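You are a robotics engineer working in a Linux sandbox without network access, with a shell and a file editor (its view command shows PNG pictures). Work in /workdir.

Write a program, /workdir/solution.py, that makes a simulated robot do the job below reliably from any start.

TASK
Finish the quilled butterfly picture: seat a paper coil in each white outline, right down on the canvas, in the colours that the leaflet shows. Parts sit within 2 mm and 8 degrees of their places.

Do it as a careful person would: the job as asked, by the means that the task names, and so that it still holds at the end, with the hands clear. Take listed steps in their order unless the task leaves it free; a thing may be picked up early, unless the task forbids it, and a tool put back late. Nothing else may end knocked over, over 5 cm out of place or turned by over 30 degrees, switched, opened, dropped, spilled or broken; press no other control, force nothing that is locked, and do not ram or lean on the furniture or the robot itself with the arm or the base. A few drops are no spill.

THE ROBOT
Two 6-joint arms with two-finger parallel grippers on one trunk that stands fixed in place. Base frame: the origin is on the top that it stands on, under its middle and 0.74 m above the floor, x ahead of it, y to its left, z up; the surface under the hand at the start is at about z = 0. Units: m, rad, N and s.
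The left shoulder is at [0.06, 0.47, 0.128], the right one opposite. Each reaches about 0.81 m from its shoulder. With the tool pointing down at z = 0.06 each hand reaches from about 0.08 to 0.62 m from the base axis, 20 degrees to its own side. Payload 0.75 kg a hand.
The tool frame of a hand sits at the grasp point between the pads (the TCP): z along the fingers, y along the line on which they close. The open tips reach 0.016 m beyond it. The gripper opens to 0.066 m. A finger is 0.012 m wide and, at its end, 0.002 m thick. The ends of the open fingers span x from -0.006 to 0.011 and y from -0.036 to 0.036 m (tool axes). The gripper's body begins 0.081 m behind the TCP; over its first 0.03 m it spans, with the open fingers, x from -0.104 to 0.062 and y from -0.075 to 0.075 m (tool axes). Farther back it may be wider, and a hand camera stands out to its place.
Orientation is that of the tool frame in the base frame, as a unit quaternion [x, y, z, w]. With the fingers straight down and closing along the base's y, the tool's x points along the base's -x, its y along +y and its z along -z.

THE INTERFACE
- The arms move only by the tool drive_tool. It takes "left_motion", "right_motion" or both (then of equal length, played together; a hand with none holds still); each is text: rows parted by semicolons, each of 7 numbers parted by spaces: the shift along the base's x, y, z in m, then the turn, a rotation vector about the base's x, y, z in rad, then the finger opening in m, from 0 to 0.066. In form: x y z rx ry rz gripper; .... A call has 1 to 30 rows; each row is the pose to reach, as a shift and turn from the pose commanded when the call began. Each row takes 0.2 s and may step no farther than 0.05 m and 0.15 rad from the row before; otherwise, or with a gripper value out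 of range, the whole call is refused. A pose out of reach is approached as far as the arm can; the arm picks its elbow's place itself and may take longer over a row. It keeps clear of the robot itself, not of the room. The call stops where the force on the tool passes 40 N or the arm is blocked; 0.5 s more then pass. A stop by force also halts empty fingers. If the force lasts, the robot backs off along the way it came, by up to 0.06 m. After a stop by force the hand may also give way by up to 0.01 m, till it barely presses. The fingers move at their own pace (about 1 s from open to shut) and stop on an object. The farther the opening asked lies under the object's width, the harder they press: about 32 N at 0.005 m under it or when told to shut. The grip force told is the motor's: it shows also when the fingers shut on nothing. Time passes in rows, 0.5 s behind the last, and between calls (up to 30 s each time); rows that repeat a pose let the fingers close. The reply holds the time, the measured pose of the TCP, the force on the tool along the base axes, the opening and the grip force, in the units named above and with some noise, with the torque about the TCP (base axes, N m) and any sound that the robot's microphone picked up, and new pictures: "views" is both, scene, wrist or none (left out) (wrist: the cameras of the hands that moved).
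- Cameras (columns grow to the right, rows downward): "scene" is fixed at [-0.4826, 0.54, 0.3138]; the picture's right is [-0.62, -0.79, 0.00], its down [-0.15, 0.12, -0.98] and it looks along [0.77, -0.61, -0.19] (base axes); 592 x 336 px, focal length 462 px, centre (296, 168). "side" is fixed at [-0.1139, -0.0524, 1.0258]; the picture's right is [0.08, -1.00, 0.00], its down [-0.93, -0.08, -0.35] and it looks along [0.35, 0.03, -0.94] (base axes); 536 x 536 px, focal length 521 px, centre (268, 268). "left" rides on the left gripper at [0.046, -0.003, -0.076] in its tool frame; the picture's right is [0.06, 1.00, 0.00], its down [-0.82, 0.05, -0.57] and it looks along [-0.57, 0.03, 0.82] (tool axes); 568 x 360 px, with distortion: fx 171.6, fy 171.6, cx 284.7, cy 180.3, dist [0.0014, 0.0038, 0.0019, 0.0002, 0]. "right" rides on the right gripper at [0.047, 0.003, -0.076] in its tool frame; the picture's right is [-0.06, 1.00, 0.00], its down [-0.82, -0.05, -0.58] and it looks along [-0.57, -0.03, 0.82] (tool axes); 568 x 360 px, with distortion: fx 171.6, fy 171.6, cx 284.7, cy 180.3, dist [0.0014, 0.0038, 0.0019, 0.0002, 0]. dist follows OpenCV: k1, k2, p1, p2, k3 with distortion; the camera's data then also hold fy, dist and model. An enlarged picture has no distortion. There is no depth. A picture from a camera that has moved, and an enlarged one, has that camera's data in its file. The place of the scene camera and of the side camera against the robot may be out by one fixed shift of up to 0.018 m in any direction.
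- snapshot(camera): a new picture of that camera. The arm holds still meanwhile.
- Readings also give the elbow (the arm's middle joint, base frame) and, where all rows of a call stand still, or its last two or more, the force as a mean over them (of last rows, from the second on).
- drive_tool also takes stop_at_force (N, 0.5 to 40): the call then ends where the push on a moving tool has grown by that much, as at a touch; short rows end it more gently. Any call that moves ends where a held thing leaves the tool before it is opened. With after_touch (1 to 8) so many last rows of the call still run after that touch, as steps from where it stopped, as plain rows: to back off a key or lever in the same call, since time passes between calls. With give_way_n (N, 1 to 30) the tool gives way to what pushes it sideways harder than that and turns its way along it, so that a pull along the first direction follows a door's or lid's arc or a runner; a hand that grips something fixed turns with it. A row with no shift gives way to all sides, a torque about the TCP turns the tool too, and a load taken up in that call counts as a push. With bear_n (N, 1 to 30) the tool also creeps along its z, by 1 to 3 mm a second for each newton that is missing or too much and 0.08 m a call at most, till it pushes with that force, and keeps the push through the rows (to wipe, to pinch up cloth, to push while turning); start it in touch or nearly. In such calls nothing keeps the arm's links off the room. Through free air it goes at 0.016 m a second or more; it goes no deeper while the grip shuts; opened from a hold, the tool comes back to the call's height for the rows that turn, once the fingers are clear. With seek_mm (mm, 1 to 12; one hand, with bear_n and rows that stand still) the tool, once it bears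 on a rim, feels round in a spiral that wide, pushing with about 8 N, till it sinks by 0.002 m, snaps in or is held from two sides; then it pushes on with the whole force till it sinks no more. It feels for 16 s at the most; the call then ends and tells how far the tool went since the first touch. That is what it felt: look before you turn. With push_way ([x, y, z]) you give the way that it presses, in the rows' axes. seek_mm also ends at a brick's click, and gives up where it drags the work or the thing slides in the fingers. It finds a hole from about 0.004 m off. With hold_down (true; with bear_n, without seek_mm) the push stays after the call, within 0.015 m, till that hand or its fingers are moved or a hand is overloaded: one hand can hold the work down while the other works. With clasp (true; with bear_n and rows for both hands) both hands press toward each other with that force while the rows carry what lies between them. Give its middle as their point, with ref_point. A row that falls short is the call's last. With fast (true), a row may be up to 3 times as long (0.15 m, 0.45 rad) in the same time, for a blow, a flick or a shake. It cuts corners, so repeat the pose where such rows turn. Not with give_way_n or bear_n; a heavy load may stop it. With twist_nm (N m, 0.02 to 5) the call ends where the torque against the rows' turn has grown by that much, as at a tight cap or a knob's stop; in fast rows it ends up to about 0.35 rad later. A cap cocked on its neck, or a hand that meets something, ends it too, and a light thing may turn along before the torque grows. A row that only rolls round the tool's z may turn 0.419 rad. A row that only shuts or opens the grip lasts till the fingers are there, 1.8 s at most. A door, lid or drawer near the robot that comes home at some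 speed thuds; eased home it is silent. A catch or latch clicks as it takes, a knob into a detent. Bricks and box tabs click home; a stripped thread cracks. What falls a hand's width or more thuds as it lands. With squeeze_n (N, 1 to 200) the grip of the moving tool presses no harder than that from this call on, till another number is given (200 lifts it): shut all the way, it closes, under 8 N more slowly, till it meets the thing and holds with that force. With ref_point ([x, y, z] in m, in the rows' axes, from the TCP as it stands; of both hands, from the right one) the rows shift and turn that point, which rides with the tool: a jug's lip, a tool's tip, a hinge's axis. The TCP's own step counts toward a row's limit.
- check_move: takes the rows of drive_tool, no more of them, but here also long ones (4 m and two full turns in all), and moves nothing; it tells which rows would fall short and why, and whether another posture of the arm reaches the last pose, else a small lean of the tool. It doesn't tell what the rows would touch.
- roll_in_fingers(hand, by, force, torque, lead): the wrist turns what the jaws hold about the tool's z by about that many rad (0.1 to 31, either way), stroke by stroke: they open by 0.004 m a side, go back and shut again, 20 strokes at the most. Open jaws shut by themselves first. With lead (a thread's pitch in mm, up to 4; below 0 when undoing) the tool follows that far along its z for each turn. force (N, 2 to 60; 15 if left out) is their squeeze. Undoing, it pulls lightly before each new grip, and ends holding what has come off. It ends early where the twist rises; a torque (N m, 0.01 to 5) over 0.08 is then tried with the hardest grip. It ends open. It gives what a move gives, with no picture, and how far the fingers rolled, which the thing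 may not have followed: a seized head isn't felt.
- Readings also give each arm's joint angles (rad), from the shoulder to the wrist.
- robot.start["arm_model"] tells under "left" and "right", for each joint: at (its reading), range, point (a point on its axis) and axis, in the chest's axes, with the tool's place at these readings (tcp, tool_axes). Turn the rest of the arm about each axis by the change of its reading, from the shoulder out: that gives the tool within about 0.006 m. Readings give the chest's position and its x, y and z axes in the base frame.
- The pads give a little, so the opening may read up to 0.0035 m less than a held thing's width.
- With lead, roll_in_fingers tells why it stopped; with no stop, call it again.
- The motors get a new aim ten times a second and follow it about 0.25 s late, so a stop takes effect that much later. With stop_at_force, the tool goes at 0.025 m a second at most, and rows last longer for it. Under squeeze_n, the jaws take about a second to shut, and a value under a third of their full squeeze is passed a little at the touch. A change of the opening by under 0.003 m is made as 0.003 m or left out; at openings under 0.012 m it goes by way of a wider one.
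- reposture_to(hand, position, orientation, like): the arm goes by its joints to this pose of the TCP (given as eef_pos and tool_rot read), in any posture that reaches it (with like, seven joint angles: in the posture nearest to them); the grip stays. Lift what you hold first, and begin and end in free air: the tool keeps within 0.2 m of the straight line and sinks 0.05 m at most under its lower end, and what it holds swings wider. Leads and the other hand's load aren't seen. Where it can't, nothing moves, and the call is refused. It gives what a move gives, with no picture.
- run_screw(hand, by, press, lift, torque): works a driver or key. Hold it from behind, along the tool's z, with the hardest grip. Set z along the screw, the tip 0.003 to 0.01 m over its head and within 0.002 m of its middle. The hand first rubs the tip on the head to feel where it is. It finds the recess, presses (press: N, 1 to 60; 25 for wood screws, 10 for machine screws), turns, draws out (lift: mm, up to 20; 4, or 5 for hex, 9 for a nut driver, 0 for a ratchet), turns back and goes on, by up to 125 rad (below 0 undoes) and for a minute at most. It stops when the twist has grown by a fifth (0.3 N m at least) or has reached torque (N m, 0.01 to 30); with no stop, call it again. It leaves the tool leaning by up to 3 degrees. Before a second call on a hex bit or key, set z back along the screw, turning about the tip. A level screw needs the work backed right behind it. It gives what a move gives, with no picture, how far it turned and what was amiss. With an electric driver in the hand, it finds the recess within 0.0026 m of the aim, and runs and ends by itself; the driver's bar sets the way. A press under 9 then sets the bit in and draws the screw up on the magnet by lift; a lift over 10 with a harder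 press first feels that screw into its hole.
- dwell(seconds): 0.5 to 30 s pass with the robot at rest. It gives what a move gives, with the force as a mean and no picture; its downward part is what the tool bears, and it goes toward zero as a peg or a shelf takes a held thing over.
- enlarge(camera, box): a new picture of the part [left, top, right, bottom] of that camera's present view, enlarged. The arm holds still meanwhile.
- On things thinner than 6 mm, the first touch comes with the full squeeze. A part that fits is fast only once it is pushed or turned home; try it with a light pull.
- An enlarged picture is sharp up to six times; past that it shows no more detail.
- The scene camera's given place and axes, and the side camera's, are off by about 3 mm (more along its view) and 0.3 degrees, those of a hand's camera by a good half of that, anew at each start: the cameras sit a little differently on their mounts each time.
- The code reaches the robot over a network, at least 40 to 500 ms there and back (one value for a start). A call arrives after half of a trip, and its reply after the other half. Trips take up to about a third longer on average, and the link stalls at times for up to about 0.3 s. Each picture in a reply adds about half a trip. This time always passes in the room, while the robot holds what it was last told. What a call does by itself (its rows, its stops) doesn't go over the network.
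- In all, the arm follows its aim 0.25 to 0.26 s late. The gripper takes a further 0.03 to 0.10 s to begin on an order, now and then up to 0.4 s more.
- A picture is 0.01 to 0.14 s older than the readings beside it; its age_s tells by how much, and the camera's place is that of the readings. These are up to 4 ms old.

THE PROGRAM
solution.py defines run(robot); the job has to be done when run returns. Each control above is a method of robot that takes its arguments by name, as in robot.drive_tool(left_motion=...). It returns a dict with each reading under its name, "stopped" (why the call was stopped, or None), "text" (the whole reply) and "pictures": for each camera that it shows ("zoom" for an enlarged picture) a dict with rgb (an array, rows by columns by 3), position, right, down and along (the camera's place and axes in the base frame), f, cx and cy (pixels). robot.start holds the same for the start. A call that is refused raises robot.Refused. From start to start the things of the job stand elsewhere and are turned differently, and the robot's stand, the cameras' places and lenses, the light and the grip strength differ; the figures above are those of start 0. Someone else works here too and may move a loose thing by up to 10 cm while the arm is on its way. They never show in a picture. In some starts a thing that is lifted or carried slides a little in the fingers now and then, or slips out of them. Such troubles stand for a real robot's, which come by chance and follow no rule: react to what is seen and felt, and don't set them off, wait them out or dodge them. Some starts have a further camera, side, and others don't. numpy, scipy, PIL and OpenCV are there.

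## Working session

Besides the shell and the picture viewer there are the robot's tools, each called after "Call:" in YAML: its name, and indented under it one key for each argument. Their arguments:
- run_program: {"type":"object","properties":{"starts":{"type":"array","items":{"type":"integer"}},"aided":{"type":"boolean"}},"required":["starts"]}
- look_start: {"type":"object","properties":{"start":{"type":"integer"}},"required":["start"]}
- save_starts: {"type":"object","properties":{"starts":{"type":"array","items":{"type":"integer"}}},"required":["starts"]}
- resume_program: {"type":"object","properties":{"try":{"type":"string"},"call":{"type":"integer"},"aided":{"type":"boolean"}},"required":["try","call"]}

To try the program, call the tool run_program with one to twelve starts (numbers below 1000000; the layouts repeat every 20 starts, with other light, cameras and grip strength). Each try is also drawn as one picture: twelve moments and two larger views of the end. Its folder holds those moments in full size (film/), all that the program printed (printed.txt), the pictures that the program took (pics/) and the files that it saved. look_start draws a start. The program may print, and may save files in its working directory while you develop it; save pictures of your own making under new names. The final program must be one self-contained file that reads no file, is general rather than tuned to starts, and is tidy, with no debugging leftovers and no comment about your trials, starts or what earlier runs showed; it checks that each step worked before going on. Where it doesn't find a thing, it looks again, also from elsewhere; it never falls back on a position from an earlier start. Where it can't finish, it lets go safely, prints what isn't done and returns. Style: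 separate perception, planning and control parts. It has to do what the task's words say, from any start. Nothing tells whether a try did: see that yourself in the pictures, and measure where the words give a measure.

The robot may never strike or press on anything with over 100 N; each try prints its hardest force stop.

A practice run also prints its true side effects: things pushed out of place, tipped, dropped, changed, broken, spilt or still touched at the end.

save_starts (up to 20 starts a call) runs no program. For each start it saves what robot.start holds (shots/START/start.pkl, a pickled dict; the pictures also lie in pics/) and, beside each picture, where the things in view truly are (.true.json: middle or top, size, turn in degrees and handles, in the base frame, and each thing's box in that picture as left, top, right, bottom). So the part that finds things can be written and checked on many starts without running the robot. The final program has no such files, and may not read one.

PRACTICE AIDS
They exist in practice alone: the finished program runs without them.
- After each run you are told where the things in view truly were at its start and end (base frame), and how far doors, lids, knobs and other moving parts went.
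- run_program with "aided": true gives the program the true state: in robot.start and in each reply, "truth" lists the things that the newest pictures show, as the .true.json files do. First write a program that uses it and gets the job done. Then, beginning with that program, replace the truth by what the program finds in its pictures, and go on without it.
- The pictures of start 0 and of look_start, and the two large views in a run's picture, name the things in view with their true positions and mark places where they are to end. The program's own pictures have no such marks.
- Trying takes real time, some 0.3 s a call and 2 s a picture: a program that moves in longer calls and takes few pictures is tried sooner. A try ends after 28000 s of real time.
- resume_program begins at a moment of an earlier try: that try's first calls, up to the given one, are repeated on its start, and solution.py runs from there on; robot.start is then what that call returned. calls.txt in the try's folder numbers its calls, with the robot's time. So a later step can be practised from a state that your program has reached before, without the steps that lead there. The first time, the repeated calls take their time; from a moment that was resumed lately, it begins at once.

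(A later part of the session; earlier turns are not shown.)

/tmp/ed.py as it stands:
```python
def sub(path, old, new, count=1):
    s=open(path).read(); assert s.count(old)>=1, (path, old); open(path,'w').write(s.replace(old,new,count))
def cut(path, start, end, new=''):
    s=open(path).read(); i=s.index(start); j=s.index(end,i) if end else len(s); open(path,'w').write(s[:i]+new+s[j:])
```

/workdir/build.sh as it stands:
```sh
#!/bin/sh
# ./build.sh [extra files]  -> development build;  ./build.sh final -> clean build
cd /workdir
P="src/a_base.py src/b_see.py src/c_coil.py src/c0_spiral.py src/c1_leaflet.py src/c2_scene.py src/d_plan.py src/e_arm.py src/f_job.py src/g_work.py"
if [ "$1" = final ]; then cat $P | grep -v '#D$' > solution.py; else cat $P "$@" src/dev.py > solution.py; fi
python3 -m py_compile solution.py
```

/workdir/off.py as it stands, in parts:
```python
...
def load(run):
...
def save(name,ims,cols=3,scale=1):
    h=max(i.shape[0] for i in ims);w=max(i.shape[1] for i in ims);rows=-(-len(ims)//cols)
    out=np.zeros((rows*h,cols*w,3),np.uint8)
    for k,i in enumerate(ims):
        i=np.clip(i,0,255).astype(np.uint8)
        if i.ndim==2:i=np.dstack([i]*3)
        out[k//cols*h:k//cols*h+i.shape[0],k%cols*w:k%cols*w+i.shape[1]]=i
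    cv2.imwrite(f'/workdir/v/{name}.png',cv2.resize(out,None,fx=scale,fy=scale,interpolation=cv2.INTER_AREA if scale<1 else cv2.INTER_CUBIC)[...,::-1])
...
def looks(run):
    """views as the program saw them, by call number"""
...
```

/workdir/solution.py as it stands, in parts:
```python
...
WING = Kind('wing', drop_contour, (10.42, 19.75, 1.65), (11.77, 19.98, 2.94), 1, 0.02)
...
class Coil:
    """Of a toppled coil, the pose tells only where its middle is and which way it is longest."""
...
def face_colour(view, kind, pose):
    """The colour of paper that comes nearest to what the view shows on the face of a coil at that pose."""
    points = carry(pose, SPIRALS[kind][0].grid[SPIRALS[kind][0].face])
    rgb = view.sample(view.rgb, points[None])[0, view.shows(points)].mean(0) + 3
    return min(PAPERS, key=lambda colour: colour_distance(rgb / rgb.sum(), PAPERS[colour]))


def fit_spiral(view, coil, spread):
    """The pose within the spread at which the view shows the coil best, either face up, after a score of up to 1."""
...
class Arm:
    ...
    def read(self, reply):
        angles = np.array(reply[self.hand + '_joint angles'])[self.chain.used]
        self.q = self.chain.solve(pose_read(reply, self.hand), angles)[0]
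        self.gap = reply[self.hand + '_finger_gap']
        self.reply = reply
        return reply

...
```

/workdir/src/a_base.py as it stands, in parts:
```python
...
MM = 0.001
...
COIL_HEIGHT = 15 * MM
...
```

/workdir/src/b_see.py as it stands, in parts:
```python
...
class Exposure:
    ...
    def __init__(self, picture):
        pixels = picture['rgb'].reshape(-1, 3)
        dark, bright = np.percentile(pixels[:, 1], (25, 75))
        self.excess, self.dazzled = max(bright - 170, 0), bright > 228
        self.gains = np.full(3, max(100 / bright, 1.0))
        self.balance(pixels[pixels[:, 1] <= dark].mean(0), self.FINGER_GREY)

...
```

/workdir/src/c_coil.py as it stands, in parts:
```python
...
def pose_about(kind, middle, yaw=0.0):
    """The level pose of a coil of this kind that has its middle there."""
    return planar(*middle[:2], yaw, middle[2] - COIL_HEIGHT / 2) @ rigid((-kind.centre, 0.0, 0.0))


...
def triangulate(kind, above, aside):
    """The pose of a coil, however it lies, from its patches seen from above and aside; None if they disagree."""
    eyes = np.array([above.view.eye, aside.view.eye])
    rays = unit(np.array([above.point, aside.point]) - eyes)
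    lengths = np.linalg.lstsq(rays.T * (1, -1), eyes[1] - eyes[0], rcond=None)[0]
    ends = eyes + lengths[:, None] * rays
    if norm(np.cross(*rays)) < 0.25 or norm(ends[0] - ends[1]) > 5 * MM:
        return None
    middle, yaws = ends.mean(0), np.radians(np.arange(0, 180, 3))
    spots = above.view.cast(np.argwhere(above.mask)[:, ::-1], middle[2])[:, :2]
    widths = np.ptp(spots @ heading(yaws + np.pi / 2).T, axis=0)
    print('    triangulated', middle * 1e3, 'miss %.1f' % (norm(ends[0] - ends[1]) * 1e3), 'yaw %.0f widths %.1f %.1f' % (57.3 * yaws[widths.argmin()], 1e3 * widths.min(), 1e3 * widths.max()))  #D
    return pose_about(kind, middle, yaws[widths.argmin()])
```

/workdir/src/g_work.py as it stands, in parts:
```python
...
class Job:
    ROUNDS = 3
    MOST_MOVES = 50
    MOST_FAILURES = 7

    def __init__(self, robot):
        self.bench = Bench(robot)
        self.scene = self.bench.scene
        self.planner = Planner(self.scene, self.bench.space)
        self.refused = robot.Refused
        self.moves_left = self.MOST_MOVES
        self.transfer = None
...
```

Call:
run_program:
  starts: [69,71,2271,731154,74,2274,72,620029,2265,64]

```text
start 69: the program ran to its end; ended at 641 s after 377 calls; force stops 0; side effects: none; picture: runs/051_start69/film.png
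truly, at the start (base frame, m): round coil middle [0.128, 0.158, 0.008], turned -100.0 degrees; petal coil middle [0.376, 0.282, 0.008], turned 135.0 degrees; petal coil middle [0.307, 0.253, 0.008], turned 33.0 degrees; petal coil middle [0.184, -0.227, 0.008], turned 108.0 degrees; petal coil middle [0.236, 0.264, 0.008], turned -71.0 degrees; petal coil middle [0.222, -0.391, 0.008], turned 73.0 degrees; petal coil middle [0.346, 0.178, 0.008], turned 82.0 degrees; leaf coil middle [0.403, -0.191, 0.008], turned -137.0 degrees; leaf coil middle [0.317, -0.36, 0.008], turned 76.0 degrees; wing coil middle [0.345, -0.264, 0.008], turned 89.0 degrees; wing coil middle [0.003, -0.133, 0.008], turned 8.0 degrees; outlined canvas middle [0.23, -0.03, 0.011], turned -90.0 degrees; leaflet middle [0.575, -0.043, 0.133], turned -96.0 degrees; dye tub middle [0.66, 0.27, 0.027], turned -105.0 degrees; quilling class sign middle [0.63, 0.42, 0.036], turned -74.0 degrees
truly, at the end (base frame, m): round coil middle [0.252, 0.012, 0.025], turned 167.0 degrees; petal coil middle [0.231, 0.048, 0.025], turned 120.0 degrees; petal coil middle [0.273, 0.048, 0.025], turned 60.0 degrees; petal coil middle [0.231, -0.025, 0.025], turned -120.0 degrees; petal coil middle [0.273, -0.024, 0.025], turned -60.0 degrees; petal coil middle [0.21, 0.013, 0.025], turned 180.0 degrees; petal coil middle [0.294, 0.012, 0.025], turned 0.0 degrees; leaf coil middle [0.178, -0.077, 0.025], turned 125.0 degrees; leaf coil middle [0.155, -0.005, 0.025], turned -100.0 degrees; wing coil middle [0.266, -0.123, 0.025], turned -90.0 degrees; wing coil middle [0.283, -0.087, 0.025], turned 40.0 degrees; quilling class sign middle [0.63, 0.42, 0.036], turned -74.0 degrees; ribbon reel middle [0.575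, -0.59, 0.011], turned -90.0 degrees; dye tub middle [0.585, 0.605, 0.027], turned -60.0 degrees; varnish tub middle [0.63, -0.49, 0.04], turned -90.0 degrees; ribbon reel middle [0.56, -0.66, 0.011], turned -90.0 degrees
# CUT 273 stopped in row 21 (right hand): the held thing left the tool; the commanded pose is now the measured one []
# DROP 274 [ 255.61 -147.18   47.82    0.06   -0.27  -16.79]
# FAULT right bright1.6 s x s x s s s s s s x s s s x x s x x s | 106 r0 -0.4 | 125 p4 -0.3 | 144 p2 -0.1 | 163 p1 0.3 | 182 p3 -0.2 | 201 p6 -1.1 | 223 p5 -0.5 | 243 w8 -0.4 | 263 l9 LOST s | 278 l9 -0.5 | 298 w> | 317 w7 -0.3 | 337 l> | 340 l> | 343 l10 0.0 | 362 c || 377 calls

start 71: the program ran to its end; ended at 682 s after 391 calls; force stops 0; side effects: none; picture: runs/051_start71/film.png
truly, at the start (base frame, m): round coil middle [0.088, 0.223, 0.008], turned 60.0 degrees; petal coil middle [0.312, 0.272, 0.008], turned 178.0 degrees; petal coil middle [0.231, 0.281, 0.008], turned -147.0 degrees; petal coil middle [-0.018, -0.164, 0.008], turned 13.0 degrees; petal coil middle [0.028, 0.195, 0.008], turned -92.0 degrees; petal coil middle [0.125, -0.292, 0.008], turned -19.0 degrees; petal coil middle [0.296, 0.215, 0.008], turned 70.0 degrees; leaf coil middle [0.357, -0.158, 0.008], turned 173.0 degrees; leaf coil middle [0.293, -0.25, 0.008], turned 155.0 degrees; wing coil middle [0.178, -0.211, 0.008], turned 4.0 degrees; wing coil middle [0.227, -0.439, 0.008], turned 123.0 degrees; leaflet middle [0.506, -0.089, 0.133], turned -93.0 degrees; outlined canvas middle [0.18, -0.03, 0.011], turned -90.0 degrees; dye tub middle [0.61, 0.27, 0.027], turned -105.0 degrees; quilling class sign middle [0.58, 0.42, 0.036], turned -74.0 degrees
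truly, at the end (base frame, m): round coil middle [0.202, 0.011, 0.025], turned -51.0 degrees; petal coil middle [0.18, 0.048, 0.025], turned 120.0 degrees; petal coil middle [0.245, 0.011, 0.025], turned 0.0 degrees; petal coil middle [0.181, -0.024, 0.025], turned -120.0 degrees; petal coil middle [0.16, 0.012, 0.025], turned -180.0 degrees; petal coil middle [0.223, -0.025, 0.025], turned -59.0 degrees; petal coil middle [0.223, 0.048, 0.025], turned 58.0 degrees; leaf coil middle [0.128, -0.077, 0.025], turned -55.0 degrees; leaf coil middle [0.105, -0.005, 0.025], turned 80.0 degrees; wing coil middle [0.216, -0.123, 0.025], turned -90.0 degrees; wing coil middle [0.233, -0.087, 0.025], turned 40.0 degrees; varnish tub middle [0.58, -0.49, 0.04], turned -90.0 degrees; quilling class sign middle [0.58, 0.42, 0.036], turned -74.0 degrees; ribbon reel middle [0.525, -0.59, 0.011], turned -90.0 degrees; dye tub middle [0.535, 0.605, 0.027], turned -60.0 degrees; ribbon reel middle [0.6, -0.39, 0.011], turned -90.0 degrees
# FAULT left bright3 s x s | 64 r0 0.3 | 84 w8 -0.4 | 105 p1 0.1 | 124 p4 | 128 p4 -2.0 | 147 p3 c c 2.2 c c 1.7 c c 1.5 | 182 p2 c c 1.0 again UNSEATED FAIL | 209 l9 0.5 | 230 w7 -0.6 | 251 l10 -0.7 | 271 p> | 289 p6 -0.2 | 308 p> | 311 p> | 329 p5 -1.2 | 349 p2 c h c -2.0 | 375 || 391 calls

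start 2271: the program ran to its end; ended at 472 s after 340 calls; force stops 0; side effects: none; picture: runs/051_start2271/film.png
truly, at the start (base frame, m): round coil middle [0.088, 0.223, 0.008], turned 60.0 degrees; petal coil middle [0.312, 0.272, 0.008], turned 178.0 degrees; petal coil middle [0.231, 0.281, 0.008], turned -147.0 degrees; petal coil middle [-0.018, -0.164, 0.008], turned 13.0 degrees; petal coil middle [0.028, 0.195, 0.008], turned -92.0 degrees; petal coil middle [0.125, -0.292, 0.008], turned -19.0 degrees; petal coil middle [0.296, 0.215, 0.008], turned 70.0 degrees; leaf coil middle [0.357, -0.158, 0.008], turned 173.0 degrees; leaf coil middle [0.293, -0.249, 0.008], turned 155.0 degrees; wing coil middle [0.178, -0.211, 0.008], turned 4.0 degrees; wing coil middle [0.227, -0.439, 0.008], turned 123.0 degrees; leaflet middle [0.506, -0.089, 0.133], turned -92.0 degrees; outlined canvas middle [0.18, -0.03, 0.011], turned -90.0 degrees; dye tub middle [0.61, 0.27, 0.027], turned -105.0 degrees; quilling class sign middle [0.58, 0.42, 0.036], turned -74.0 degrees; ribbon reel middle [0.6, -0.39, 0.011], turned -90.0 degrees
truly, at the end (base frame, m): round coil middle [0.202, 0.011, 0.025], turned -31.0 degrees; petal coil middle [0.182, 0.047, 0.025], turned 120.0 degrees; petal coil middle [0.223, 0.049, 0.025], turned 59.0 degrees; petal coil middle [0.181, -0.025, 0.025], turned -120.0 degrees; petal coil middle [0.161, 0.011, 0.025], turned -180.0 degrees; petal coil middle [0.224, -0.024, 0.025], turned -60.0 degrees; petal coil middle [0.244, 0.012, 0.025], turned 0.0 degrees; leaf coil middle [0.129, -0.077, 0.025], turned -55.0 degrees; leaf coil middle [0.106, -0.006, 0.025], turned 80.0 degrees; wing coil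 middle [0.217, -0.123, 0.025], turned -90.0 degrees; wing coil middle [0.233, -0.087, 0.025], turned 40.0 degrees; quilling class sign middle [0.58, 0.42, 0.036], turned -74.0 degrees; varnish tub middle [0.58, -0.49, 0.04], turned -90.0 degrees; ribbon reel middle [0.525, -0.59, 0.011], turned -90.0 degrees; dye tub middle [0.535, 0.605, 0.027], turned -60.0 degrees; ribbon reel middle [0.6, -0.39, 0.011], turned -90.0 degrees
# FAULT left bright1.6 | 51 r0 2.5 -0.5 | 78 w8 -0.4 | 99 p1 0.1 | 118 p4 0.7 | 139 p3 -0.1 | 159 p2 0.3 | 178 l9 0.2 | 202 w7 -1.2 | 223 l10 -0.9 | 243 p> | 261 p6 3.3 0.2 | 288 p> | 307 p5 -0.1 | 328 || 340 calls

start 731154: the program ran to its end; ended at 1486 s after 773 calls; force stops 0; side effects: none; picture: runs/051_start731154/film.png
truly, at the start (base frame, m): round coil middle [0.228, 0.205, 0.008], turned 93.0 degrees; petal coil middle [0.372, 0.381, 0.008], turned -46.0 degrees; petal coil middle [0.206, 0.4, 0.008], turned -6.0 degrees; petal coil middle [0.128, -0.179, 0.008], turned 157.0 degrees; petal coil middle [0.007, 0.23, 0.008], turned -38.0 degrees; petal coil middle [0.254, -0.207, 0.008], turned -57.0 degrees; petal coil middle [0.285, 0.264, 0.008], turned -21.0 degrees; leaf coil middle [0.36, -0.241, 0.008], turned -84.0 degrees; leaf coil middle [0.517, -0.276, 0.008], turned 176.0 degrees; wing coil middle [0.343, -0.161, 0.008], turned 77.0 degrees; wing coil middle [0.089, -0.244, 0.008], turned 113.0 degrees; outlined canvas middle [0.28, 0.02, 0.011], turned -90.0 degrees; leaflet middle [0.562, 0.036, 0.133], turned -87.0 degrees
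truly, at the end (base frame, m): round coil middle [0.302, 0.063, 0.025], turned 3.0 degrees; petal coil middle [0.26, 0.063, 0.025], turned -179.0 degrees; petal coil middle [0.344, 0.062, 0.025], turned 0.0 degrees; petal coil middle [0.281, 0.027, 0.025], turned -120.0 degrees; petal coil middle [-0.019, 0.142, 0.008], turned -42.0 degrees; petal coil middle [0.323, 0.027, 0.025], turned -61.0 degrees; petal coil middle [0.323, 0.099, 0.025], turned 60.0 degrees; leaf coil middle [0.229, -0.026, 0.025], turned 125.0 degrees; leaf coil middle [0.205, 0.045, 0.025], turned 80.0 degrees; wing coil middle [0.316, -0.071, 0.025], turned -90.0 degrees; wing coil middle [0.085, -0.225, 0.008], turned 101.0 degrees; ribbon reel middle [0.625, -0.54, 0.011], turned -90.0 degrees; ribbon reel middle [0.61, -0.61, 0.011], turned -90.0 degrees; varnish tub middle [0.68, -0.44, 0.04], turned -90.0 degrees; quilling class sign middle [0.68, 0.47, 0.036], turned -74.0 degrees; outlined canvas middle [0.28, 0.021, 0.011], turned -90.0 degrees
# CUT 436 stopped in row 2 (right hand): the held thing left the tool; the commanded pose is now the measured one []
Not done: a petal outline has no coil.
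Not done: a wing outline has no coil.
# FAULT right bright1.6 | 49 r0 -1.4 | 69 p5 -0.2 | 90 p2 0.1 | 109 p3 -0.1 | 128 l9 -0.7 | 149 w8 3.6 0.8 | 177 p1 h 0.5 | 201 l10 -0.6 | 220 p6 3.8 FAIL | 247 w7 LOST s x x x x s x x x s x x s s s x x x x s s s s x s s s s x x s x x x x x s x x x x x x x s x x x x s x s x | 431 w> LOST s x x x s x s x x x x s s s x x x x s s s s s s s s x x s x x x x x s x x x x | 571 w> LOST s x s x s x x s s s x x s | 618 w7 LOST s x s x s s s x s s s s s x s s s s s x x x x s x x x x | 707 p> LOST | 711 p6 -0.4 | 730 w> LOST | 738 | 750 | 760 || 773 calls

start 74: the program ran to its end; ended at 570 s after 342 calls; force stops 0; side effects: none; picture: runs/051_start74/film.png
truly, at the start (base frame, m): round coil middle [0.228, 0.205, 0.008], turned 93.0 degrees; petal coil middle [0.372, 0.381, 0.008], turned -46.0 degrees; petal coil middle [0.206, 0.4, 0.008], turned -6.0 degrees; petal coil middle [0.128, -0.179, 0.008], turned 157.0 degrees; petal coil middle [0.007, 0.23, 0.008], turned -38.0 degrees; petal coil middle [0.254, -0.207, 0.008], turned -57.0 degrees; petal coil middle [0.285, 0.264, 0.008], turned -21.0 degrees; leaf coil middle [0.36, -0.241, 0.008], turned -84.0 degrees; leaf coil middle [0.517, -0.276, 0.008], turned 176.0 degrees; wing coil middle [0.343, -0.161, 0.008], turned 77.0 degrees; wing coil middle [0.089, -0.244, 0.008], turned 113.0 degrees; outlined canvas middle [0.28, 0.02, 0.011], turned -90.0 degrees; leaflet middle [0.562, 0.036, 0.133], turned -87.0 degrees
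truly, at the end (base frame, m): round coil middle [0.302, 0.062, 0.025], turned 2.0 degrees; petal coil middle [0.26, 0.061, 0.025], turned -180.0 degrees; petal coil middle [0.343, 0.062, 0.025], turned 0.0 degrees; petal coil middle [0.281, 0.026, 0.025], turned -120.0 degrees; petal coil middle [0.281, 0.098, 0.025], turned 120.0 degrees; petal coil middle [0.323, 0.025, 0.025], turned -60.0 degrees; petal coil middle [0.323, 0.098, 0.025], turned 60.0 degrees; leaf coil middle [0.228, -0.027, 0.025], turned 125.0 degrees; leaf coil middle [0.205, 0.045, 0.025], turned -100.0 degrees; wing coil middle [0.316, -0.073, 0.025], turned -90.0 degrees; wing coil middle [0.333, -0.037, 0.025], turned 40.0 degrees; ribbon reel middle [0.625, -0.54, 0.011], turned -90.0 degrees; ribbon reel middle [0.61, -0.61, 0.011], turned -90.0 degrees; varnish tub middle [0.68, -0.44, 0.04], turned -90.0 degrees; quilling class sign middle [0.68, 0.47, 0.036], turned -74.0 degrees
# FAULT right bright1.6 s s s s x s s s s s s s x s s x | 87 r0 -1.4 | 107 p5 -0.6 | 128 p2 -0.2 | 147 p3 0.2 | 166 l9 -0.1 | 187 w8 -0.5 | 207 p1 -0.6 | 226 l10 LOST s | 232 l10 -0.1 | 252 p6 -0.4 | 271 w7 -0.7 | 290 p> | 309 p4 0.0 | 329 || 342 calls

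start 2274: the program ran to its end; ended at 431 s after 316 calls; force stops 0; side effects: none; picture: runs/051_start2274/film.png
truly, at the start (base frame, m): round coil middle [0.228, 0.205, 0.008], turned 93.0 degrees; petal coil middle [0.372, 0.381, 0.008], turned -46.0 degrees; petal coil middle [0.206, 0.4, 0.008], turned -6.0 degrees; petal coil middle [0.128, -0.179, 0.008], turned 157.0 degrees; petal coil middle [0.007, 0.23, 0.008], turned -38.0 degrees; petal coil middle [0.254, -0.207, 0.008], turned -57.0 degrees; petal coil middle [0.285, 0.264, 0.008], turned -21.0 degrees; leaf coil middle [0.36, -0.241, 0.008], turned -84.0 degrees; leaf coil middle [0.517, -0.276, 0.008], turned 176.0 degrees; wing coil middle [0.343, -0.162, 0.008], turned 77.0 degrees; wing coil middle [0.089, -0.244, 0.008], turned 113.0 degrees; outlined canvas middle [0.28, 0.02, 0.011], turned -90.0 degrees; leaflet middle [0.562, 0.036, 0.133], turned -87.0 degrees
truly, at the end (base frame, m): round coil middle [0.302, 0.061, 0.025], turned 2.0 degrees; petal coil middle [0.261, 0.061, 0.025], turned -180.0 degrees; petal coil middle [0.345, 0.061, 0.025], turned 0.0 degrees; petal coil middle [0.281, 0.025, 0.025], turned -120.0 degrees; petal coil middle [0.281, 0.098, 0.025], turned 120.0 degrees; petal coil middle [0.323, 0.024, 0.025], turned -59.0 degrees; petal coil middle [0.323, 0.097, 0.025], turned 60.0 degrees; leaf coil middle [0.229, -0.027, 0.025], turned 125.0 degrees; leaf coil middle [0.205, 0.044, 0.025], turned 80.0 degrees; wing coil middle [0.333, -0.038, 0.025], turned 40.0 degrees; wing coil middle [0.316, -0.074, 0.025], turned -90.0 degrees; ribbon reel middle [0.625, -0.54, 0.011], turned -90.0 degrees; ribbon reel middle [0.61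, -0.61, 0.011], turned -90.0 degrees; varnish tub middle [0.68, -0.44, 0.04], turned -90.0 degrees; quilling class sign middle [0.68, 0.47, 0.036], turned -74.0 degrees
# FAULT right bright1.6 | 49 r0 -1.1 | 69 p5 -0.2 | 90 p2 1.6 -0.2 | 117 p3 -0.0 | 136 l9 -0.6 | 157 w7 -1.4 | 177 p1 h h -2.4 | 206 l10 -0.6 | 225 p6 0.4 | 244 w8 -0.0 | 264 p> | 283 p4 0.1 | 303 || 316 calls

start 72: the program ran to its end; ended at 645 s after 385 calls; force stops 0; side effects: none; picture: runs/051_start72/film.png
truly, at the start (base frame, m): round coil middle [0.285, 0.228, 0.008], turned 153.0 degrees; petal coil middle [0.359, 0.287, 0.008], turned 142.0 degrees; petal coil middle [0.308, 0.361, 0.008], turned -84.0 degrees; petal coil middle [0.059, -0.073, 0.008], turned 124.0 degrees; petal coil middle [0.246, 0.284, 0.008], turned 33.0 degrees; petal coil middle [0.194, -0.355, 0.008], turned -41.0 degrees; petal coil middle [0.344, 0.203, 0.008], turned -92.0 degrees; leaf coil middle [0.351, -0.283, 0.008], turned -7.0 degrees; leaf coil middle [0.406, -0.368, 0.008], turned -172.0 degrees; wing coil middle [0.232, -0.254, 0.008], turned 74.0 degrees; wing coil middle [0.175, -0.222, 0.008], turned -17.0 degrees; outlined canvas middle [0.28, 0.02, 0.011], turned -90.0 degrees; leaflet middle [0.565, 0.051, 0.133], turned -83.0 degrees; dye tub middle [0.71, 0.32, 0.027], turned -105.0 degrees; quilling class sign middle [0.68, 0.47, 0.036], turned -74.0 degrees
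truly, at the end (base frame, m): round coil middle [0.302, 0.063, 0.025], turned 62.0 degrees; petal coil middle [0.281, 0.098, 0.025], turned 120.0 degrees; petal coil middle [0.323, 0.098, 0.025], turned 60.0 degrees; petal coil middle [0.281, 0.025, 0.025], turned -120.0 degrees; petal coil middle [0.323, 0.026, 0.025], turned -60.0 degrees; petal coil middle [0.261, 0.062, 0.025], turned 180.0 degrees; petal coil middle [0.344, 0.062, 0.025], turned 0.0 degrees; leaf coil middle [0.228, -0.026, 0.025], turned 125.0 degrees; leaf coil middle [0.205, 0.045, 0.025], turned -100.0 degrees; wing coil middle [0.316, -0.072, 0.025], turned -90.0 degrees; wing coil middle [0.333, -0.037, 0.025], turned 40.0 degrees; ribbon reel middle [0.625, -0.54, 0.011], turned -90.0 degrees; ribbon reel middle [0.61, -0.61, 0.011], turned -90.0 degrees; varnish tub middle [0.68, -0.44, 0.04], turned -90.0 degrees; quilling class sign middle [0.68, 0.47, 0.036], turned -74.0 degrees; outlined canvas middle [0.28, 0.02, 0.011], turned -90.0 degrees
# FAULT right bright1.6 s s x s x x x s x x s x s s x s s x s s s s s | 109 r0 -1.2 | 128 p4 -0.4 | 147 p2 0.0 | 169 p1 0.5 | 190 p3 -0.3 | 211 w7 -0.0 | 232 w8 0.8 c | 252 l9 -0.1 | 274 l10 -0.4 | 293 p> | 310 p6 -1.0 | 331 p> | 348 p5 1.2 | 370 || 385 calls

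start 620029: the program ran to its end; ended at 613 s after 422 calls; force stops 0; side effects: none; picture: runs/051_start620029/film.png
truly, at the start (base frame, m): round coil middle [0.128, 0.158, 0.008], turned -100.0 degrees; petal coil middle [0.376, 0.282, 0.008], turned 135.0 degrees; petal coil middle [0.307, 0.253, 0.008], turned 33.0 degrees; petal coil middle [0.184, -0.227, 0.008], turned 108.0 degrees; petal coil middle [0.236, 0.264, 0.008], turned -71.0 degrees; petal coil middle [0.222, -0.391, 0.008], turned 73.0 degrees; petal coil middle [0.346, 0.178, 0.008], turned 82.0 degrees; leaf coil middle [0.403, -0.191, 0.008], turned -137.0 degrees; leaf coil middle [0.317, -0.36, 0.008], turned 76.0 degrees; wing coil middle [0.345, -0.264, 0.008], turned 89.0 degrees; wing coil middle [0.003, -0.133, 0.008], turned 8.0 degrees; outlined canvas middle [0.23, -0.03, 0.011], turned -90.0 degrees; leaflet middle [0.575, -0.043, 0.133], turned -96.0 degrees; dye tub middle [0.66, 0.27, 0.027], turned -105.0 degrees; quilling class sign middle [0.63, 0.42, 0.036], turned -74.0 degrees; dye tub middle [0.625, 0.55, 0.027], turned -100.0 degrees
truly, at the end (base frame, m): round coil middle [0.252, 0.011, 0.025], turned 169.0 degrees; petal coil middle [0.231, 0.048, 0.025], turned 120.0 degrees; petal coil middle [0.272, 0.049, 0.025], turned 60.0 degrees; petal coil middle [0.23, -0.025, 0.025], turned -120.0 degrees; petal coil middle [0.273, -0.025, 0.025], turned -60.0 degrees; petal coil middle [0.21, 0.012, 0.025], turned -180.0 degrees; petal coil middle [0.294, 0.011, 0.025], turned 0.0 degrees; leaf coil middle [0.155, -0.006, 0.025], turned -100.0 degrees; leaf coil middle [0.179, -0.077, 0.025], turned -55.0 degrees; wing coil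 middle [0.266, -0.123, 0.025], turned -90.0 degrees; wing coil middle [0.282, -0.086, 0.025], turned 40.0 degrees; quilling class sign middle [0.63, 0.42, 0.036], turned -74.0 degrees; dye tub middle [0.585, 0.605, 0.027], turned -60.0 degrees; ribbon reel middle [0.575, -0.59, 0.011], turned -90.0 degrees; varnish tub middle [0.63, -0.49, 0.04], turned -90.0 degrees; dye tub middle [0.625, 0.55, 0.027], turned -100.0 degrees
# FAULT right bright2 s x s s s s s s s s s s x s x x s | 92 r0 | 94 r0 LOST s | 98 r0 1.8 1.6 3.2 -0.5 | 141 p4 1.9 0.5 | 168 p2 0.2 | 188 p1 -0.2 | 208 p3 -0.2 | 228 p6 -0.8 | 250 p5 0.1 | 270 w8 -0.2 | 290 l9 3.0 0.0 | 318 w> | 338 w7 -0.1 | 359 l> | 376 l10 c c 2.2 1.4 | 408 || 422 calls

start 2265: the program ran to its end; ended at 792 s after 451 calls; force stops 0; side effects: none; picture: runs/051_start2265/film.png
truly, at the start (base frame, m): round coil middle [0.236, 0.127, 0.008], turned 171.0 degrees; petal coil middle [0.332, 0.318, 0.008], turned 31.0 degrees; petal coil middle [0.14, 0.307, 0.008], turned -27.0 degrees; petal coil middle [0.039, -0.211, 0.008], turned -137.0 degrees; petal coil middle [0.009, 0.123, 0.008], turned -85.0 degrees; petal coil middle [0.11, -0.345, 0.008], turned -129.0 degrees; petal coil middle [0.314, 0.15, 0.008], turned 93.0 degrees; leaf coil middle [0.36, -0.219, 0.008], turned -73.0 degrees; leaf coil middle [0.258, -0.349, 0.008], turned 49.0 degrees; wing coil middle [0.149, -0.201, 0.008], turned 149.0 degrees; wing coil middle [0.177, -0.404, 0.008], turned 60.0 degrees; leaflet middle [0.528, -0.051, 0.133], turned -81.0 degrees; outlined canvas middle [0.18, -0.03, 0.011], turned -90.0 degrees; dye tub middle [0.61, 0.27, 0.027], turned -105.0 degrees; quilling class sign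 middle [0.58, 0.42, 0.036], turned -74.0 degrees
truly, at the end (base frame, m): round coil middle [0.201, 0.013, 0.025], turned 82.0 degrees; petal coil middle [0.223, -0.024, 0.025], turned -60.0 degrees; petal coil middle [0.223, 0.049, 0.025], turned 60.0 degrees; petal coil middle [0.18, -0.023, 0.025], turned -120.0 degrees; petal coil middle [0.181, 0.049, 0.025], turned 120.0 degrees; petal coil middle [0.159, 0.013, 0.025], turned -180.0 degrees; petal coil middle [0.243, 0.012, 0.025], turned 0.0 degrees; leaf coil middle [0.104, -0.004, 0.025], turned 80.0 degrees; leaf coil middle [0.127, -0.076, 0.025], turned -55.0 degrees; wing coil middle [0.233, -0.086, 0.025], turned 40.0 degrees; wing coil middle [0.216, -0.122, 0.025], turned -90.0 degrees; quilling class sign middle [0.58, 0.42, 0.036], turned -74.0 degrees; varnish tub middle [0.58, -0.49, 0.04], turned -90.0 degrees; ribbon reel middle [0.525, -0.59, 0.011], turned -90.0 degrees; ribbon reel middle [0.6, -0.39, 0.011], turned -90.0 degrees; ribbon reel middle [0.51, -0.66, 0.011], turned -90.0 degrees
# CUT 259 None ["right hand out of reach, approached as far as the arm can: row 19 (row 19: the arm would meet the robot's body; short by 0.007 m and 0.035 rad)"]
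# CUT 364 None ["right hand out of reach, approached as far as the arm can: row 5 (row 5: the arm would meet the robot's body; short by 0.005 m and 0.052 rad)"]
# CUT 373 None ["right hand out of reach, approached as far as the arm can: row 3 (row 3: the arm would meet the robot's body; short by 0.004 m and 0.017 rad)"]
# CUT 376 None ["right hand out of reach, approached as far as the arm can: row 2 (row 2: the arm would meet the robot's body; short by 0.005 m and 0.0 rad)"]
# CUT 379 None ["right hand out of reach, approached as far as the arm can: row 3 (row 3: the arm would meet the robot's body; short by 0.009 m and 0.0 rad)"]
# CUT 387 None ["right hand out of reach, approached as far as the arm can: row 19 (row 19: the arm would meet the robot's body; short by 0.004 m and 0.017 rad)"]
# CUT 393 None ["right hand out of reach, approached as far as the arm can: row 20 (row 20: the arm would meet the robot's body; short by 0.008 m and 0.052 rad)"]
# FAULT right bright2 s s s s s s s s s s s x x s s x s s s | 100 r0 -1.0 | 120 p1 -0.3 | 139 p2 -0.0 | 158 p3 -0.4 | 177 w7 -0.7 | 199 l9 -0.2 | 218 p> | 237 p4 -0.5 | 257 p> FAIL | 263 p> | 282 p6 -1.2 | 302 l10 -0.5 | 323 w> | 341 w8 0.4 c | 362 p5 FAIL | 368 p> r r r FAIL | 385 p> FAIL | 391 p> FAIL | 397 p> | 416 p5 -0.1 | 436 || 451 calls

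start 64: the program ran to its end; ended at 454 s after 319 calls; force stops 0; side effects: none; picture: runs/051_start64/film.png
truly, at the start (base frame, m): round coil middle [0.176, 0.19, 0.008], turned 42.0 degrees; petal coil middle [0.39, 0.302, 0.008], turned 168.0 degrees; petal coil middle [0.356, 0.235, 0.008], turned 140.0 degrees; petal coil middle [0.262, -0.212, 0.008], turned 41.0 degrees; petal coil middle [0.065, 0.299, 0.008], turned 27.0 degrees; petal coil middle [0.426, -0.2, 0.008], turned -22.0 degrees; petal coil middle [0.452, 0.152, 0.008], turned 172.0 degrees; leaf coil middle [0.338, -0.208, 0.008], turned -170.0 degrees; leaf coil middle [0.433, -0.31, 0.008], turned -60.0 degrees; wing coil middle [0.215, -0.152, 0.008], turned 6.0 degrees; wing coil middle [0.194, -0.224, 0.008], turned 148.0 degrees; outlined canvas middle [0.28, 0.02, 0.011], turned -90.0 degrees; leaflet middle [0.622, 0.038, 0.133], turned -84.0 degrees; dye tub middle [0.71, 0.32, 0.027], turned -105.0 degrees; quilling class sign middle [0.68, 0.47, 0.036], turned -74.0 degrees
truly, at the end (base frame, m): round coil middle [0.303, 0.063, 0.025], turned -48.0 degrees; petal coil middle [0.282, 0.099, 0.025], turned 120.0 degrees; petal coil middle [0.345, 0.062, 0.025], turned 0.0 degrees; petal coil middle [0.281, 0.026, 0.025], turned -120.0 degrees; petal coil middle [0.261, 0.063, 0.025], turned -179.0 degrees; petal coil middle [0.323, 0.026, 0.025], turned -60.0 degrees; petal coil middle [0.323, 0.099, 0.025], turned 61.0 degrees; leaf coil middle [0.205, 0.046, 0.025], turned -100.0 degrees; leaf coil middle [0.228, -0.026, 0.025], turned 125.0 degrees; wing coil middle [0.333, -0.036, 0.025], turned 40.0 degrees; wing coil middle [0.317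, -0.072, 0.025], turned -90.0 degrees; ribbon reel middle [0.625, -0.54, 0.011], turned -90.0 degrees; ribbon reel middle [0.61, -0.61, 0.011], turned -90.0 degrees; varnish tub middle [0.68, -0.44, 0.04], turned -90.0 degrees; outlined canvas middle [0.28, 0.021, 0.011], turned -90.0 degrees
# FAULT right magenta | 49 r0 -1.1 | 69 p4 3.2 0.0 | 96 p2 1.4 | 116 p3 0.3 | 137 l9 -0.4 | 159 p1 -0.9 | 179 l10 -1.3 | 199 w7 -0.0 | 218 w8 0.1 | 238 p6 4.1 -0.0 | 268 p> | 286 p5 0.3 | 306 || 319 calls
```

```bash
cd /workdir && ls runs | tail -3 && grep -c _Faulty solution.py; grep -n -A7 "===== .* wing" runs/051_start731154/trace.txt | cut -c1-170 | head -70; cat > /tmp/a1.py <<'E'
exec(open('/workdir/off.py').read())
def ncall(): return 0
def note(*a,**k): pass
STAT=[]
L,cal,V=looks('051_start731154')
ns=[min(n for n in V if n>k) for k in (247,431,618,730)];print(ns)
n=0
for e in L[1:]:
    if 'kw' in e:n+=1
    if e['tag']=='spiral' and n in ns:
        v=V[n];v.dazzled=False;c=Coil(WING,'orange',e['before']);s0,_=fit_spiral(v,c,e['spread'])
        keep=face_colour;face_colour=lambda *a:'orange';s,p=fit_spiral(v,c,e['spread']);face_colour=keep
        print(n,'with colour check %.2f'%s0,'without %.2f'%s,face_colour(v,WING,p))
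save('a',[V[n].picture['rgb'] for n in ns],2,0.8)
E
OMP_NUM_THREADS=1 python3 /tmp/a1.py
```

```text
051_start72
051_start731154
051_start74
2
113:===== 149 right wing orange cost 0.00 8 [ 340.04 -158.52   -0.24   -0.     -0.   -103.39] [  1.    0.   24.5   0.  180.    0. ]
114-    151 spiral 0.93 [-1.04 -1.35 -1.4   0.1  -0.42  0.07]
115-    153 spiral 0.92 [ 0.46 -0.43  0.52 -0.17 -0.35 -0.07]
116-    stage [  1.15  -1.45 -17.26   0.07   0.03  -0.21]
117-    down [-0.03  0.7   0.1   0.04 -0.02 -0.27]
118-    grip 0.0195 18.5
119-    157 spiral 0.92 [ 0.28 -0.37 -0.41 -0.09 -0.04 -0.66]
120-  -- 158 [0. 0.]
--
223:===== 247 left wing orange cost 0.33 7 [ 354.25  150.96   11.76   -0.     -0.   -176.65] [ -2.12   0.    25.07 179.49  -0.    13.49]
224-    250 spiral 0.14 False
225-    250 spiral 0.19 False
226-    250 spiral 0.19 False
227-    triangulated [288.95 147.99   4.96] miss 1.1 yaw 0 widths 15.9 24.3
228-    triangulated [292.27 151.83   2.41] miss 3.5 yaw 0 widths 13.3 45.1
229-    triangulated [  79.72 -243.31   -4.98] miss 1.9 yaw 93 widths 21.9 37.4
230-    triangulated [89.86 58.57 -2.62] miss 0.2 yaw 90 widths 13.1 20.3
--
237:===== 431 right wing orange cost 4.89 None [  83.26 -255.95    1.76    0.      0.     99.  ] [  2.93   0.    22.95   0.   154.22   0.  ]
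238-    stage [  0.23   0.32 -16.63   0.16   0.01   0.07]
239-    down [ 0.9  -0.78 -0.71 -0.18 -0.38 -0.41]
240-# CUT 436 stopped in row 2 (right hand): the held thing left the tool; the commanded pose is now the measured one []
241-    grip 0.0 2.6
242-    triangulated [  79.48 -229.84    0.92] miss 0.3 yaw 96 widths 22.7 46.8
243-    triangulated [  76.07 -224.01   -7.74] miss 0.4 yaw 96 widths 23.6 37.7
244-    triangulated [ 232.41 -198.19   -2.01] miss 1.4 yaw 87 widths 17.0 76.6
--
255:===== 571 left wing orange cost 3.03 None [167.49  20.24  24.31   0.     0.    90.  ] [   6.84   -0.     22.85 -177.98    0.     26.9 ]
256-    stage [  0.97   0.05 -16.82  -0.25   0.15  -0.12]
257-    down [-0.77  0.64  0.13 -0.28  0.23 -0.15]
258-    grip 0.0 0.1
259:===== 618 left wing orange cost 0.34 7 [ 370.83  145.03   11.76   -0.     -0.   -176.65] [ -0.14   0.    25.37   0.   171.41   0.  ]
260-    621 spiral 0.00 False
261-    621 spiral 0.14 False
262-    621 spiral 0.11 False
263-    triangulated [388.18   7.68  10.86] miss 1.3 yaw 90 widths 18.4 83.3
264-    triangulated [90.28 57.68 -2.25] miss 0.4 yaw 84 widths 13.0 20.0
265-    triangulated [ 259.28 -356.25   -7.48] miss 1.1 yaw 87 widths 14.1 71.0
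266-    triangulated [167.59  24.36  32.99] miss 3.0 yaw 90 widths 12.7 84.4
--
296:===== 730 left wing orange cost 3.23 None [167.59  18.85  25.49   0.     0.    90.  ] [   8.75    0.     22.26   -0.   -162.81   -0.  ]
297-    stage [ -0.23  -0.12 -16.57   0.32   0.08  -0.29]
298-    down [-0.77  0.35 -0.3   0.31  0.13 -0.48]
299-    grip 0.0 5.5
300-    canvas (131, 1.0) [-0.29  0.11 -0.4  -0.08  0.03  0.02]
301-    740 spiral 0.91 [-1.18 -0.48  1.39 -0.28  0.16 -0.  ]
302-    seated? aside 0.6 tilt 0.3 foot 1.5
303-    740 spiral 0.85 [-0.25  0.64  0.18  0.19  0.11 -0.36]
[250, 441, 621, 740]
250 with colour check 0.14 without 0.14 orange
250 with colour check 0.19 without 0.19 orange
250 with colour check 0.19 without 0.19 orange
621 with colour check 0.00 without 0.11 pink
621 with colour check 0.14 without 0.14 orange
621 with colour check 0.11 without 0.11 orange
740 with colour check 0.00 without 0.48 yellow
740 with colour check 0.00 without 0.16 pink
740 with colour check 0.00 without 0.13 purple
740 with colour check 0.00 without 0.13 purple
```

View /workdir/v/a.png

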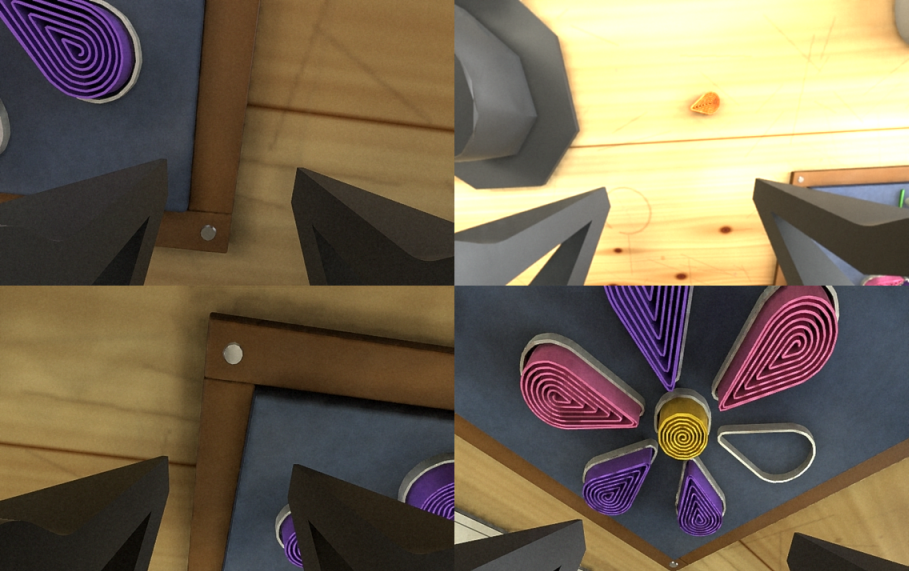

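```bash
cd /workdir && python3 - <<'E'
exec(open('/tmp/ed.py').read())
sub('src/b_see.py',"bright > 228","bright > 205")
p='src/c_coil.py'
sub(p,"    return pose_about(kind, middle, yaws[widths.argmin()])\n","""    fits = widths.max() < np.ptp(kind.body.points[:, 0]) + COIL_HEIGHT + 5 * MM
    return pose_about(kind, middle, yaws[widths.argmin()]) if fits else None
""")
sub(p,"from its patches seen from above and aside; None if they disagree.","from its patches seen from above and aside; None if they show none.")
E
grep -l "would meet" runs/0[345]*/trace.txt | while read f; do echo $f $(grep -c "would meet" $f); done; ls -d runs/0[345]*/trace.txt | wc -l; sed -n '/===== 362/,/===== 416/p' runs/051_start2265/trace.txt | cut -c1-190; grep -h "triangulated" runs/0[1-4]*/trace.txt | awk '{print $NF}' | sort -n | awk '{a[NR]=$1} END{for(i=1;i<=NR;i+=int(NR/25)+1) printf "%s ", a[i]; print NR}'
```

```text
runs/030_start25/trace.txt 2
runs/036_start4009/trace.txt 1
runs/050_start2271/trace.txt 2
runs/051_start2265/trace.txt 7
100
===== 362 right petal pink cost 24.32 5 [ 107.89 -356.39    0.22    0.      0.     50.58] [   4.77    0.     24.94   -0.   -151.35   -0.  ]
# CUT 364 None ["right hand out of reach, approached as far as the arm can: row 5 (row 5: the arm would meet the robot's body; short by 0.005 m and 0.052 rad)"]
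===== 368 right petal pink cost 25.25 None [ 107.37 -355.75    0.22    0.      0.     55.  ] [   4.65   -1.86   22.14 -158.77   30.53   59.76]
    372 spiral 0.86 [ 2.55  1.85  0.11 -0.28  0.15 -3.43]
# CUT 373 None ["right hand out of reach, approached as far as the arm can: row 3 (row 3: the arm would meet the robot's body; short by 0.004 m and 0.017 rad)"]
# CUT 376 None ["right hand out of reach, approached as far as the arm can: row 2 (row 2: the arm would meet the robot's body; short by 0.005 m and 0.0 rad)"]
# CUT 379 None ["right hand out of reach, approached as far as the arm can: row 3 (row 3: the arm would meet the robot's body; short by 0.009 m and 0.0 rad)"]
===== 385 right petal pink cost 20.90 None [ 109.92 -353.9     0.28    0.      0.     51.58] [   5.16    2.06   21.53   27.58 -143.38    8.53]
# CUT 387 None ["right hand out of reach, approached as far as the arm can: row 19 (row 19: the arm would meet the robot's body; short by 0.004 m and 0.017 rad)"]
===== 391 right petal pink cost 25.12 None [ 109.92 -353.9     0.28    0.      0.     51.58] [   4.07    1.62   22.08   29.19 -151.76    6.68]
# CUT 393 None ["right hand out of reach, approached as far as the arm can: row 20 (row 20: the arm would meet the robot's body; short by 0.008 m and 0.052 rad)"]
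===== 397 right petal pink cost 26.08 None [ 109.92 -353.9     0.28    0.      0.     51.58] [   5.01   -2.     21.92 -157.21   30.23   62.79]
    401 spiral 0.86 [ 0.25  0.05  0.18 -0.15  0.14  0.08]
    401 spiral 0.86 False
    401 spiral 0.86 False
    403 spiral 0.81 [-0.09  0.18 -0.18 -0.12  0.19  0.09]
    403 spiral 0.81 False
    403 spiral 0.81 False
    stage [ -0.41  -0.83 -17.07  -0.03   0.11  -0.  ]
    down [-0.15  0.62 -0.62 -0.26 -0.22 -0.4 ]
    grip 0.0244 18.5
    407 spiral 0.68 [-1.62 -1.65 -0.93 -0.4   0.76  1.18]
    407 spiral 0.68 False
    410 spiral 0.72 [-0.04  0.03 -0.04  0.1  -0.04  0.07]
    410 spiral 0.72 False
    lower [-0.23 -0.72  6.95 -0.11 -0.03  0.45] [0.7, 0.4, 4.0]
    lower [-0.65 -0.41 -0.97 -0.03  0.05  0.57] [2.3, -0.2, 5.4]
    416 spiral 0.89 [ 0.57 -1.41 -0.73 -0.02  0.32  0.16]
===== 416 right petal pink cost 0.11 5 [ 170.57 -211.41   -0.78    0.      0.      0.16] [   2.12    0.     25.07   -0.   -171.41   -0.  ]
17.7 22.9 31.7 32.1 32.4 33.2 34.7 44.6 44.8 45.5 46.1 46.4 46.9 48.4 49.5 53.0 53.7 54.1 57.2 64.0 94.8 181.9 64
```

```bash
cd /workdir && for d in runs/0[2345]*; do n=${d##*start}; if [ $((n % 20)) = 5 ] && [ -f $d/trace.txt ]; then echo $d; grep -E "===== .*right petal" $d/trace.txt | grep -E "\[ *1[01][0-9]\.[0-9]* +-3[45]" | cut -c1-170; grep -c CUT $d/trace.txt; fi; done; python3 - <<'E'
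import pickle,numpy as np
L=pickle.load(open('/workdir/runs/051_start2265/log.pkl','rb'))
print(L[0]['r']['arm_model']['right']['point'][:2], L[0]['r']['chest position'])
print([e for e in L if e['tag']=='look'][-1]['values'].round(3))
E
```

```text
runs/026_start25
===== 194 right petal pink cost 0.45 5 [ 109.48 -355.4    -0.58    0.      0.     51.23] [   3.24    0.     25.26   -0.   -162.81   -0.  ]
===== 320 right petal pink cost 0.80 5 [ 109.48 -355.4    -0.58    0.      0.     51.23] [   4.      0.     25.18   -0.   -157.08   -0.  ]
20
runs/027_start25
0
runs/030_start25
===== 227 right petal pink cost 18.46 None [ 108.76 -354.72    0.1     0.      0.     50.26] [   4.07    1.62   22.08   29.19 -151.76    6.68]
===== 273 right petal pink cost 24.99 5 [ 108.25 -356.15    0.1     0.      0.     50.98] [   4.77    0.     24.94   -0.   -151.35   -0.  ]
2
runs/034_start45
===== 240 right petal pink cost 17.80 None [ 108.39 -354.99   -0.11    0.      0.     51.47] [   4.07    1.62   22.08   29.19 -151.76    6.68]
0
runs/036_start1005
===== 273 right petal pink cost 17.66 None [ 110.06 -356.01    0.33    0.      0.     51.52] [   4.07    1.62   22.08   29.19 -151.76    6.68]
0
runs/037_start321005
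===== 266 right petal pink cost 18.45 None [ 108.85 -355.59    0.55    0.      0.     51.16] [   4.07    1.62   22.08   29.19 -151.76    6.68]
0
runs/045_start65
===== 265 right petal pink cost 18.56 None [ 107.74 -356.12    0.07    0.      0.     51.05] [   4.07    1.62   22.08   29.19 -151.76    6.68]
0
runs/051_start2265
===== 257 right petal pink cost 18.98 None [ 106.01 -354.58    0.22    0.      0.     50.24] [   4.07    1.62   22.08   29.19 -151.76    6.68]
===== 362 right petal pink cost 24.32 5 [ 107.89 -356.39    0.22    0.      0.     50.58] [   4.77    0.     24.94   -0.   -151.35   -0.  ]
===== 368 right petal pink cost 25.25 None [ 107.37 -355.75    0.22    0.      0.     55.  ] [   4.65   -1.86   22.14 -158.77   30.53   59.76]
===== 385 right petal pink cost 20.90 None [ 109.92 -353.9     0.28    0.      0.     51.58] [   5.16    2.06   21.53   27.58 -143.38    8.53]
===== 391 right petal pink cost 25.12 None [ 109.92 -353.9     0.28    0.      0.     51.58] [   4.07    1.62   22.08   29.19 -151.76    6.68]
===== 397 right petal pink cost 26.08 None [ 109.92 -353.9     0.28    0.      0.     51.58] [   5.01   -2.     21.92 -157.21   30.23   62.79]
7
[[0.06, -0.47, -0.048], [0.06, -0.47, 0.0]] [-0.0, 0.0001, 0.128]
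[ 1.200e-02  9.000e-03 -9.000e-03 -4.300e-02  4.000e-03 -1.700e-02
  2.000e-03  1.000e-03 -3.000e-03 -2.000e-03  1.000e-03  0.000e+00
  4.400e-02  1.600e-02 -1.100e-02 -1.080e-01 -2.200e-02 -8.000e-03
  1.000e-03  1.000e-03 -2.000e-03 -1.000e-03  1.000e-03 -0.000e+00
  1.810e-01 -3.100e-02 -1.559e+00  0.000e+00]
```

```bash
cd /workdir && python3 - <<'E'
exec(open('/tmp/ed.py').read())
sub('src/g_work.py',"MOST_FAILURES = 7","MOST_FAILURES = 10")
E
./build.sh inj_cam.py
```

```text
(no output)
```

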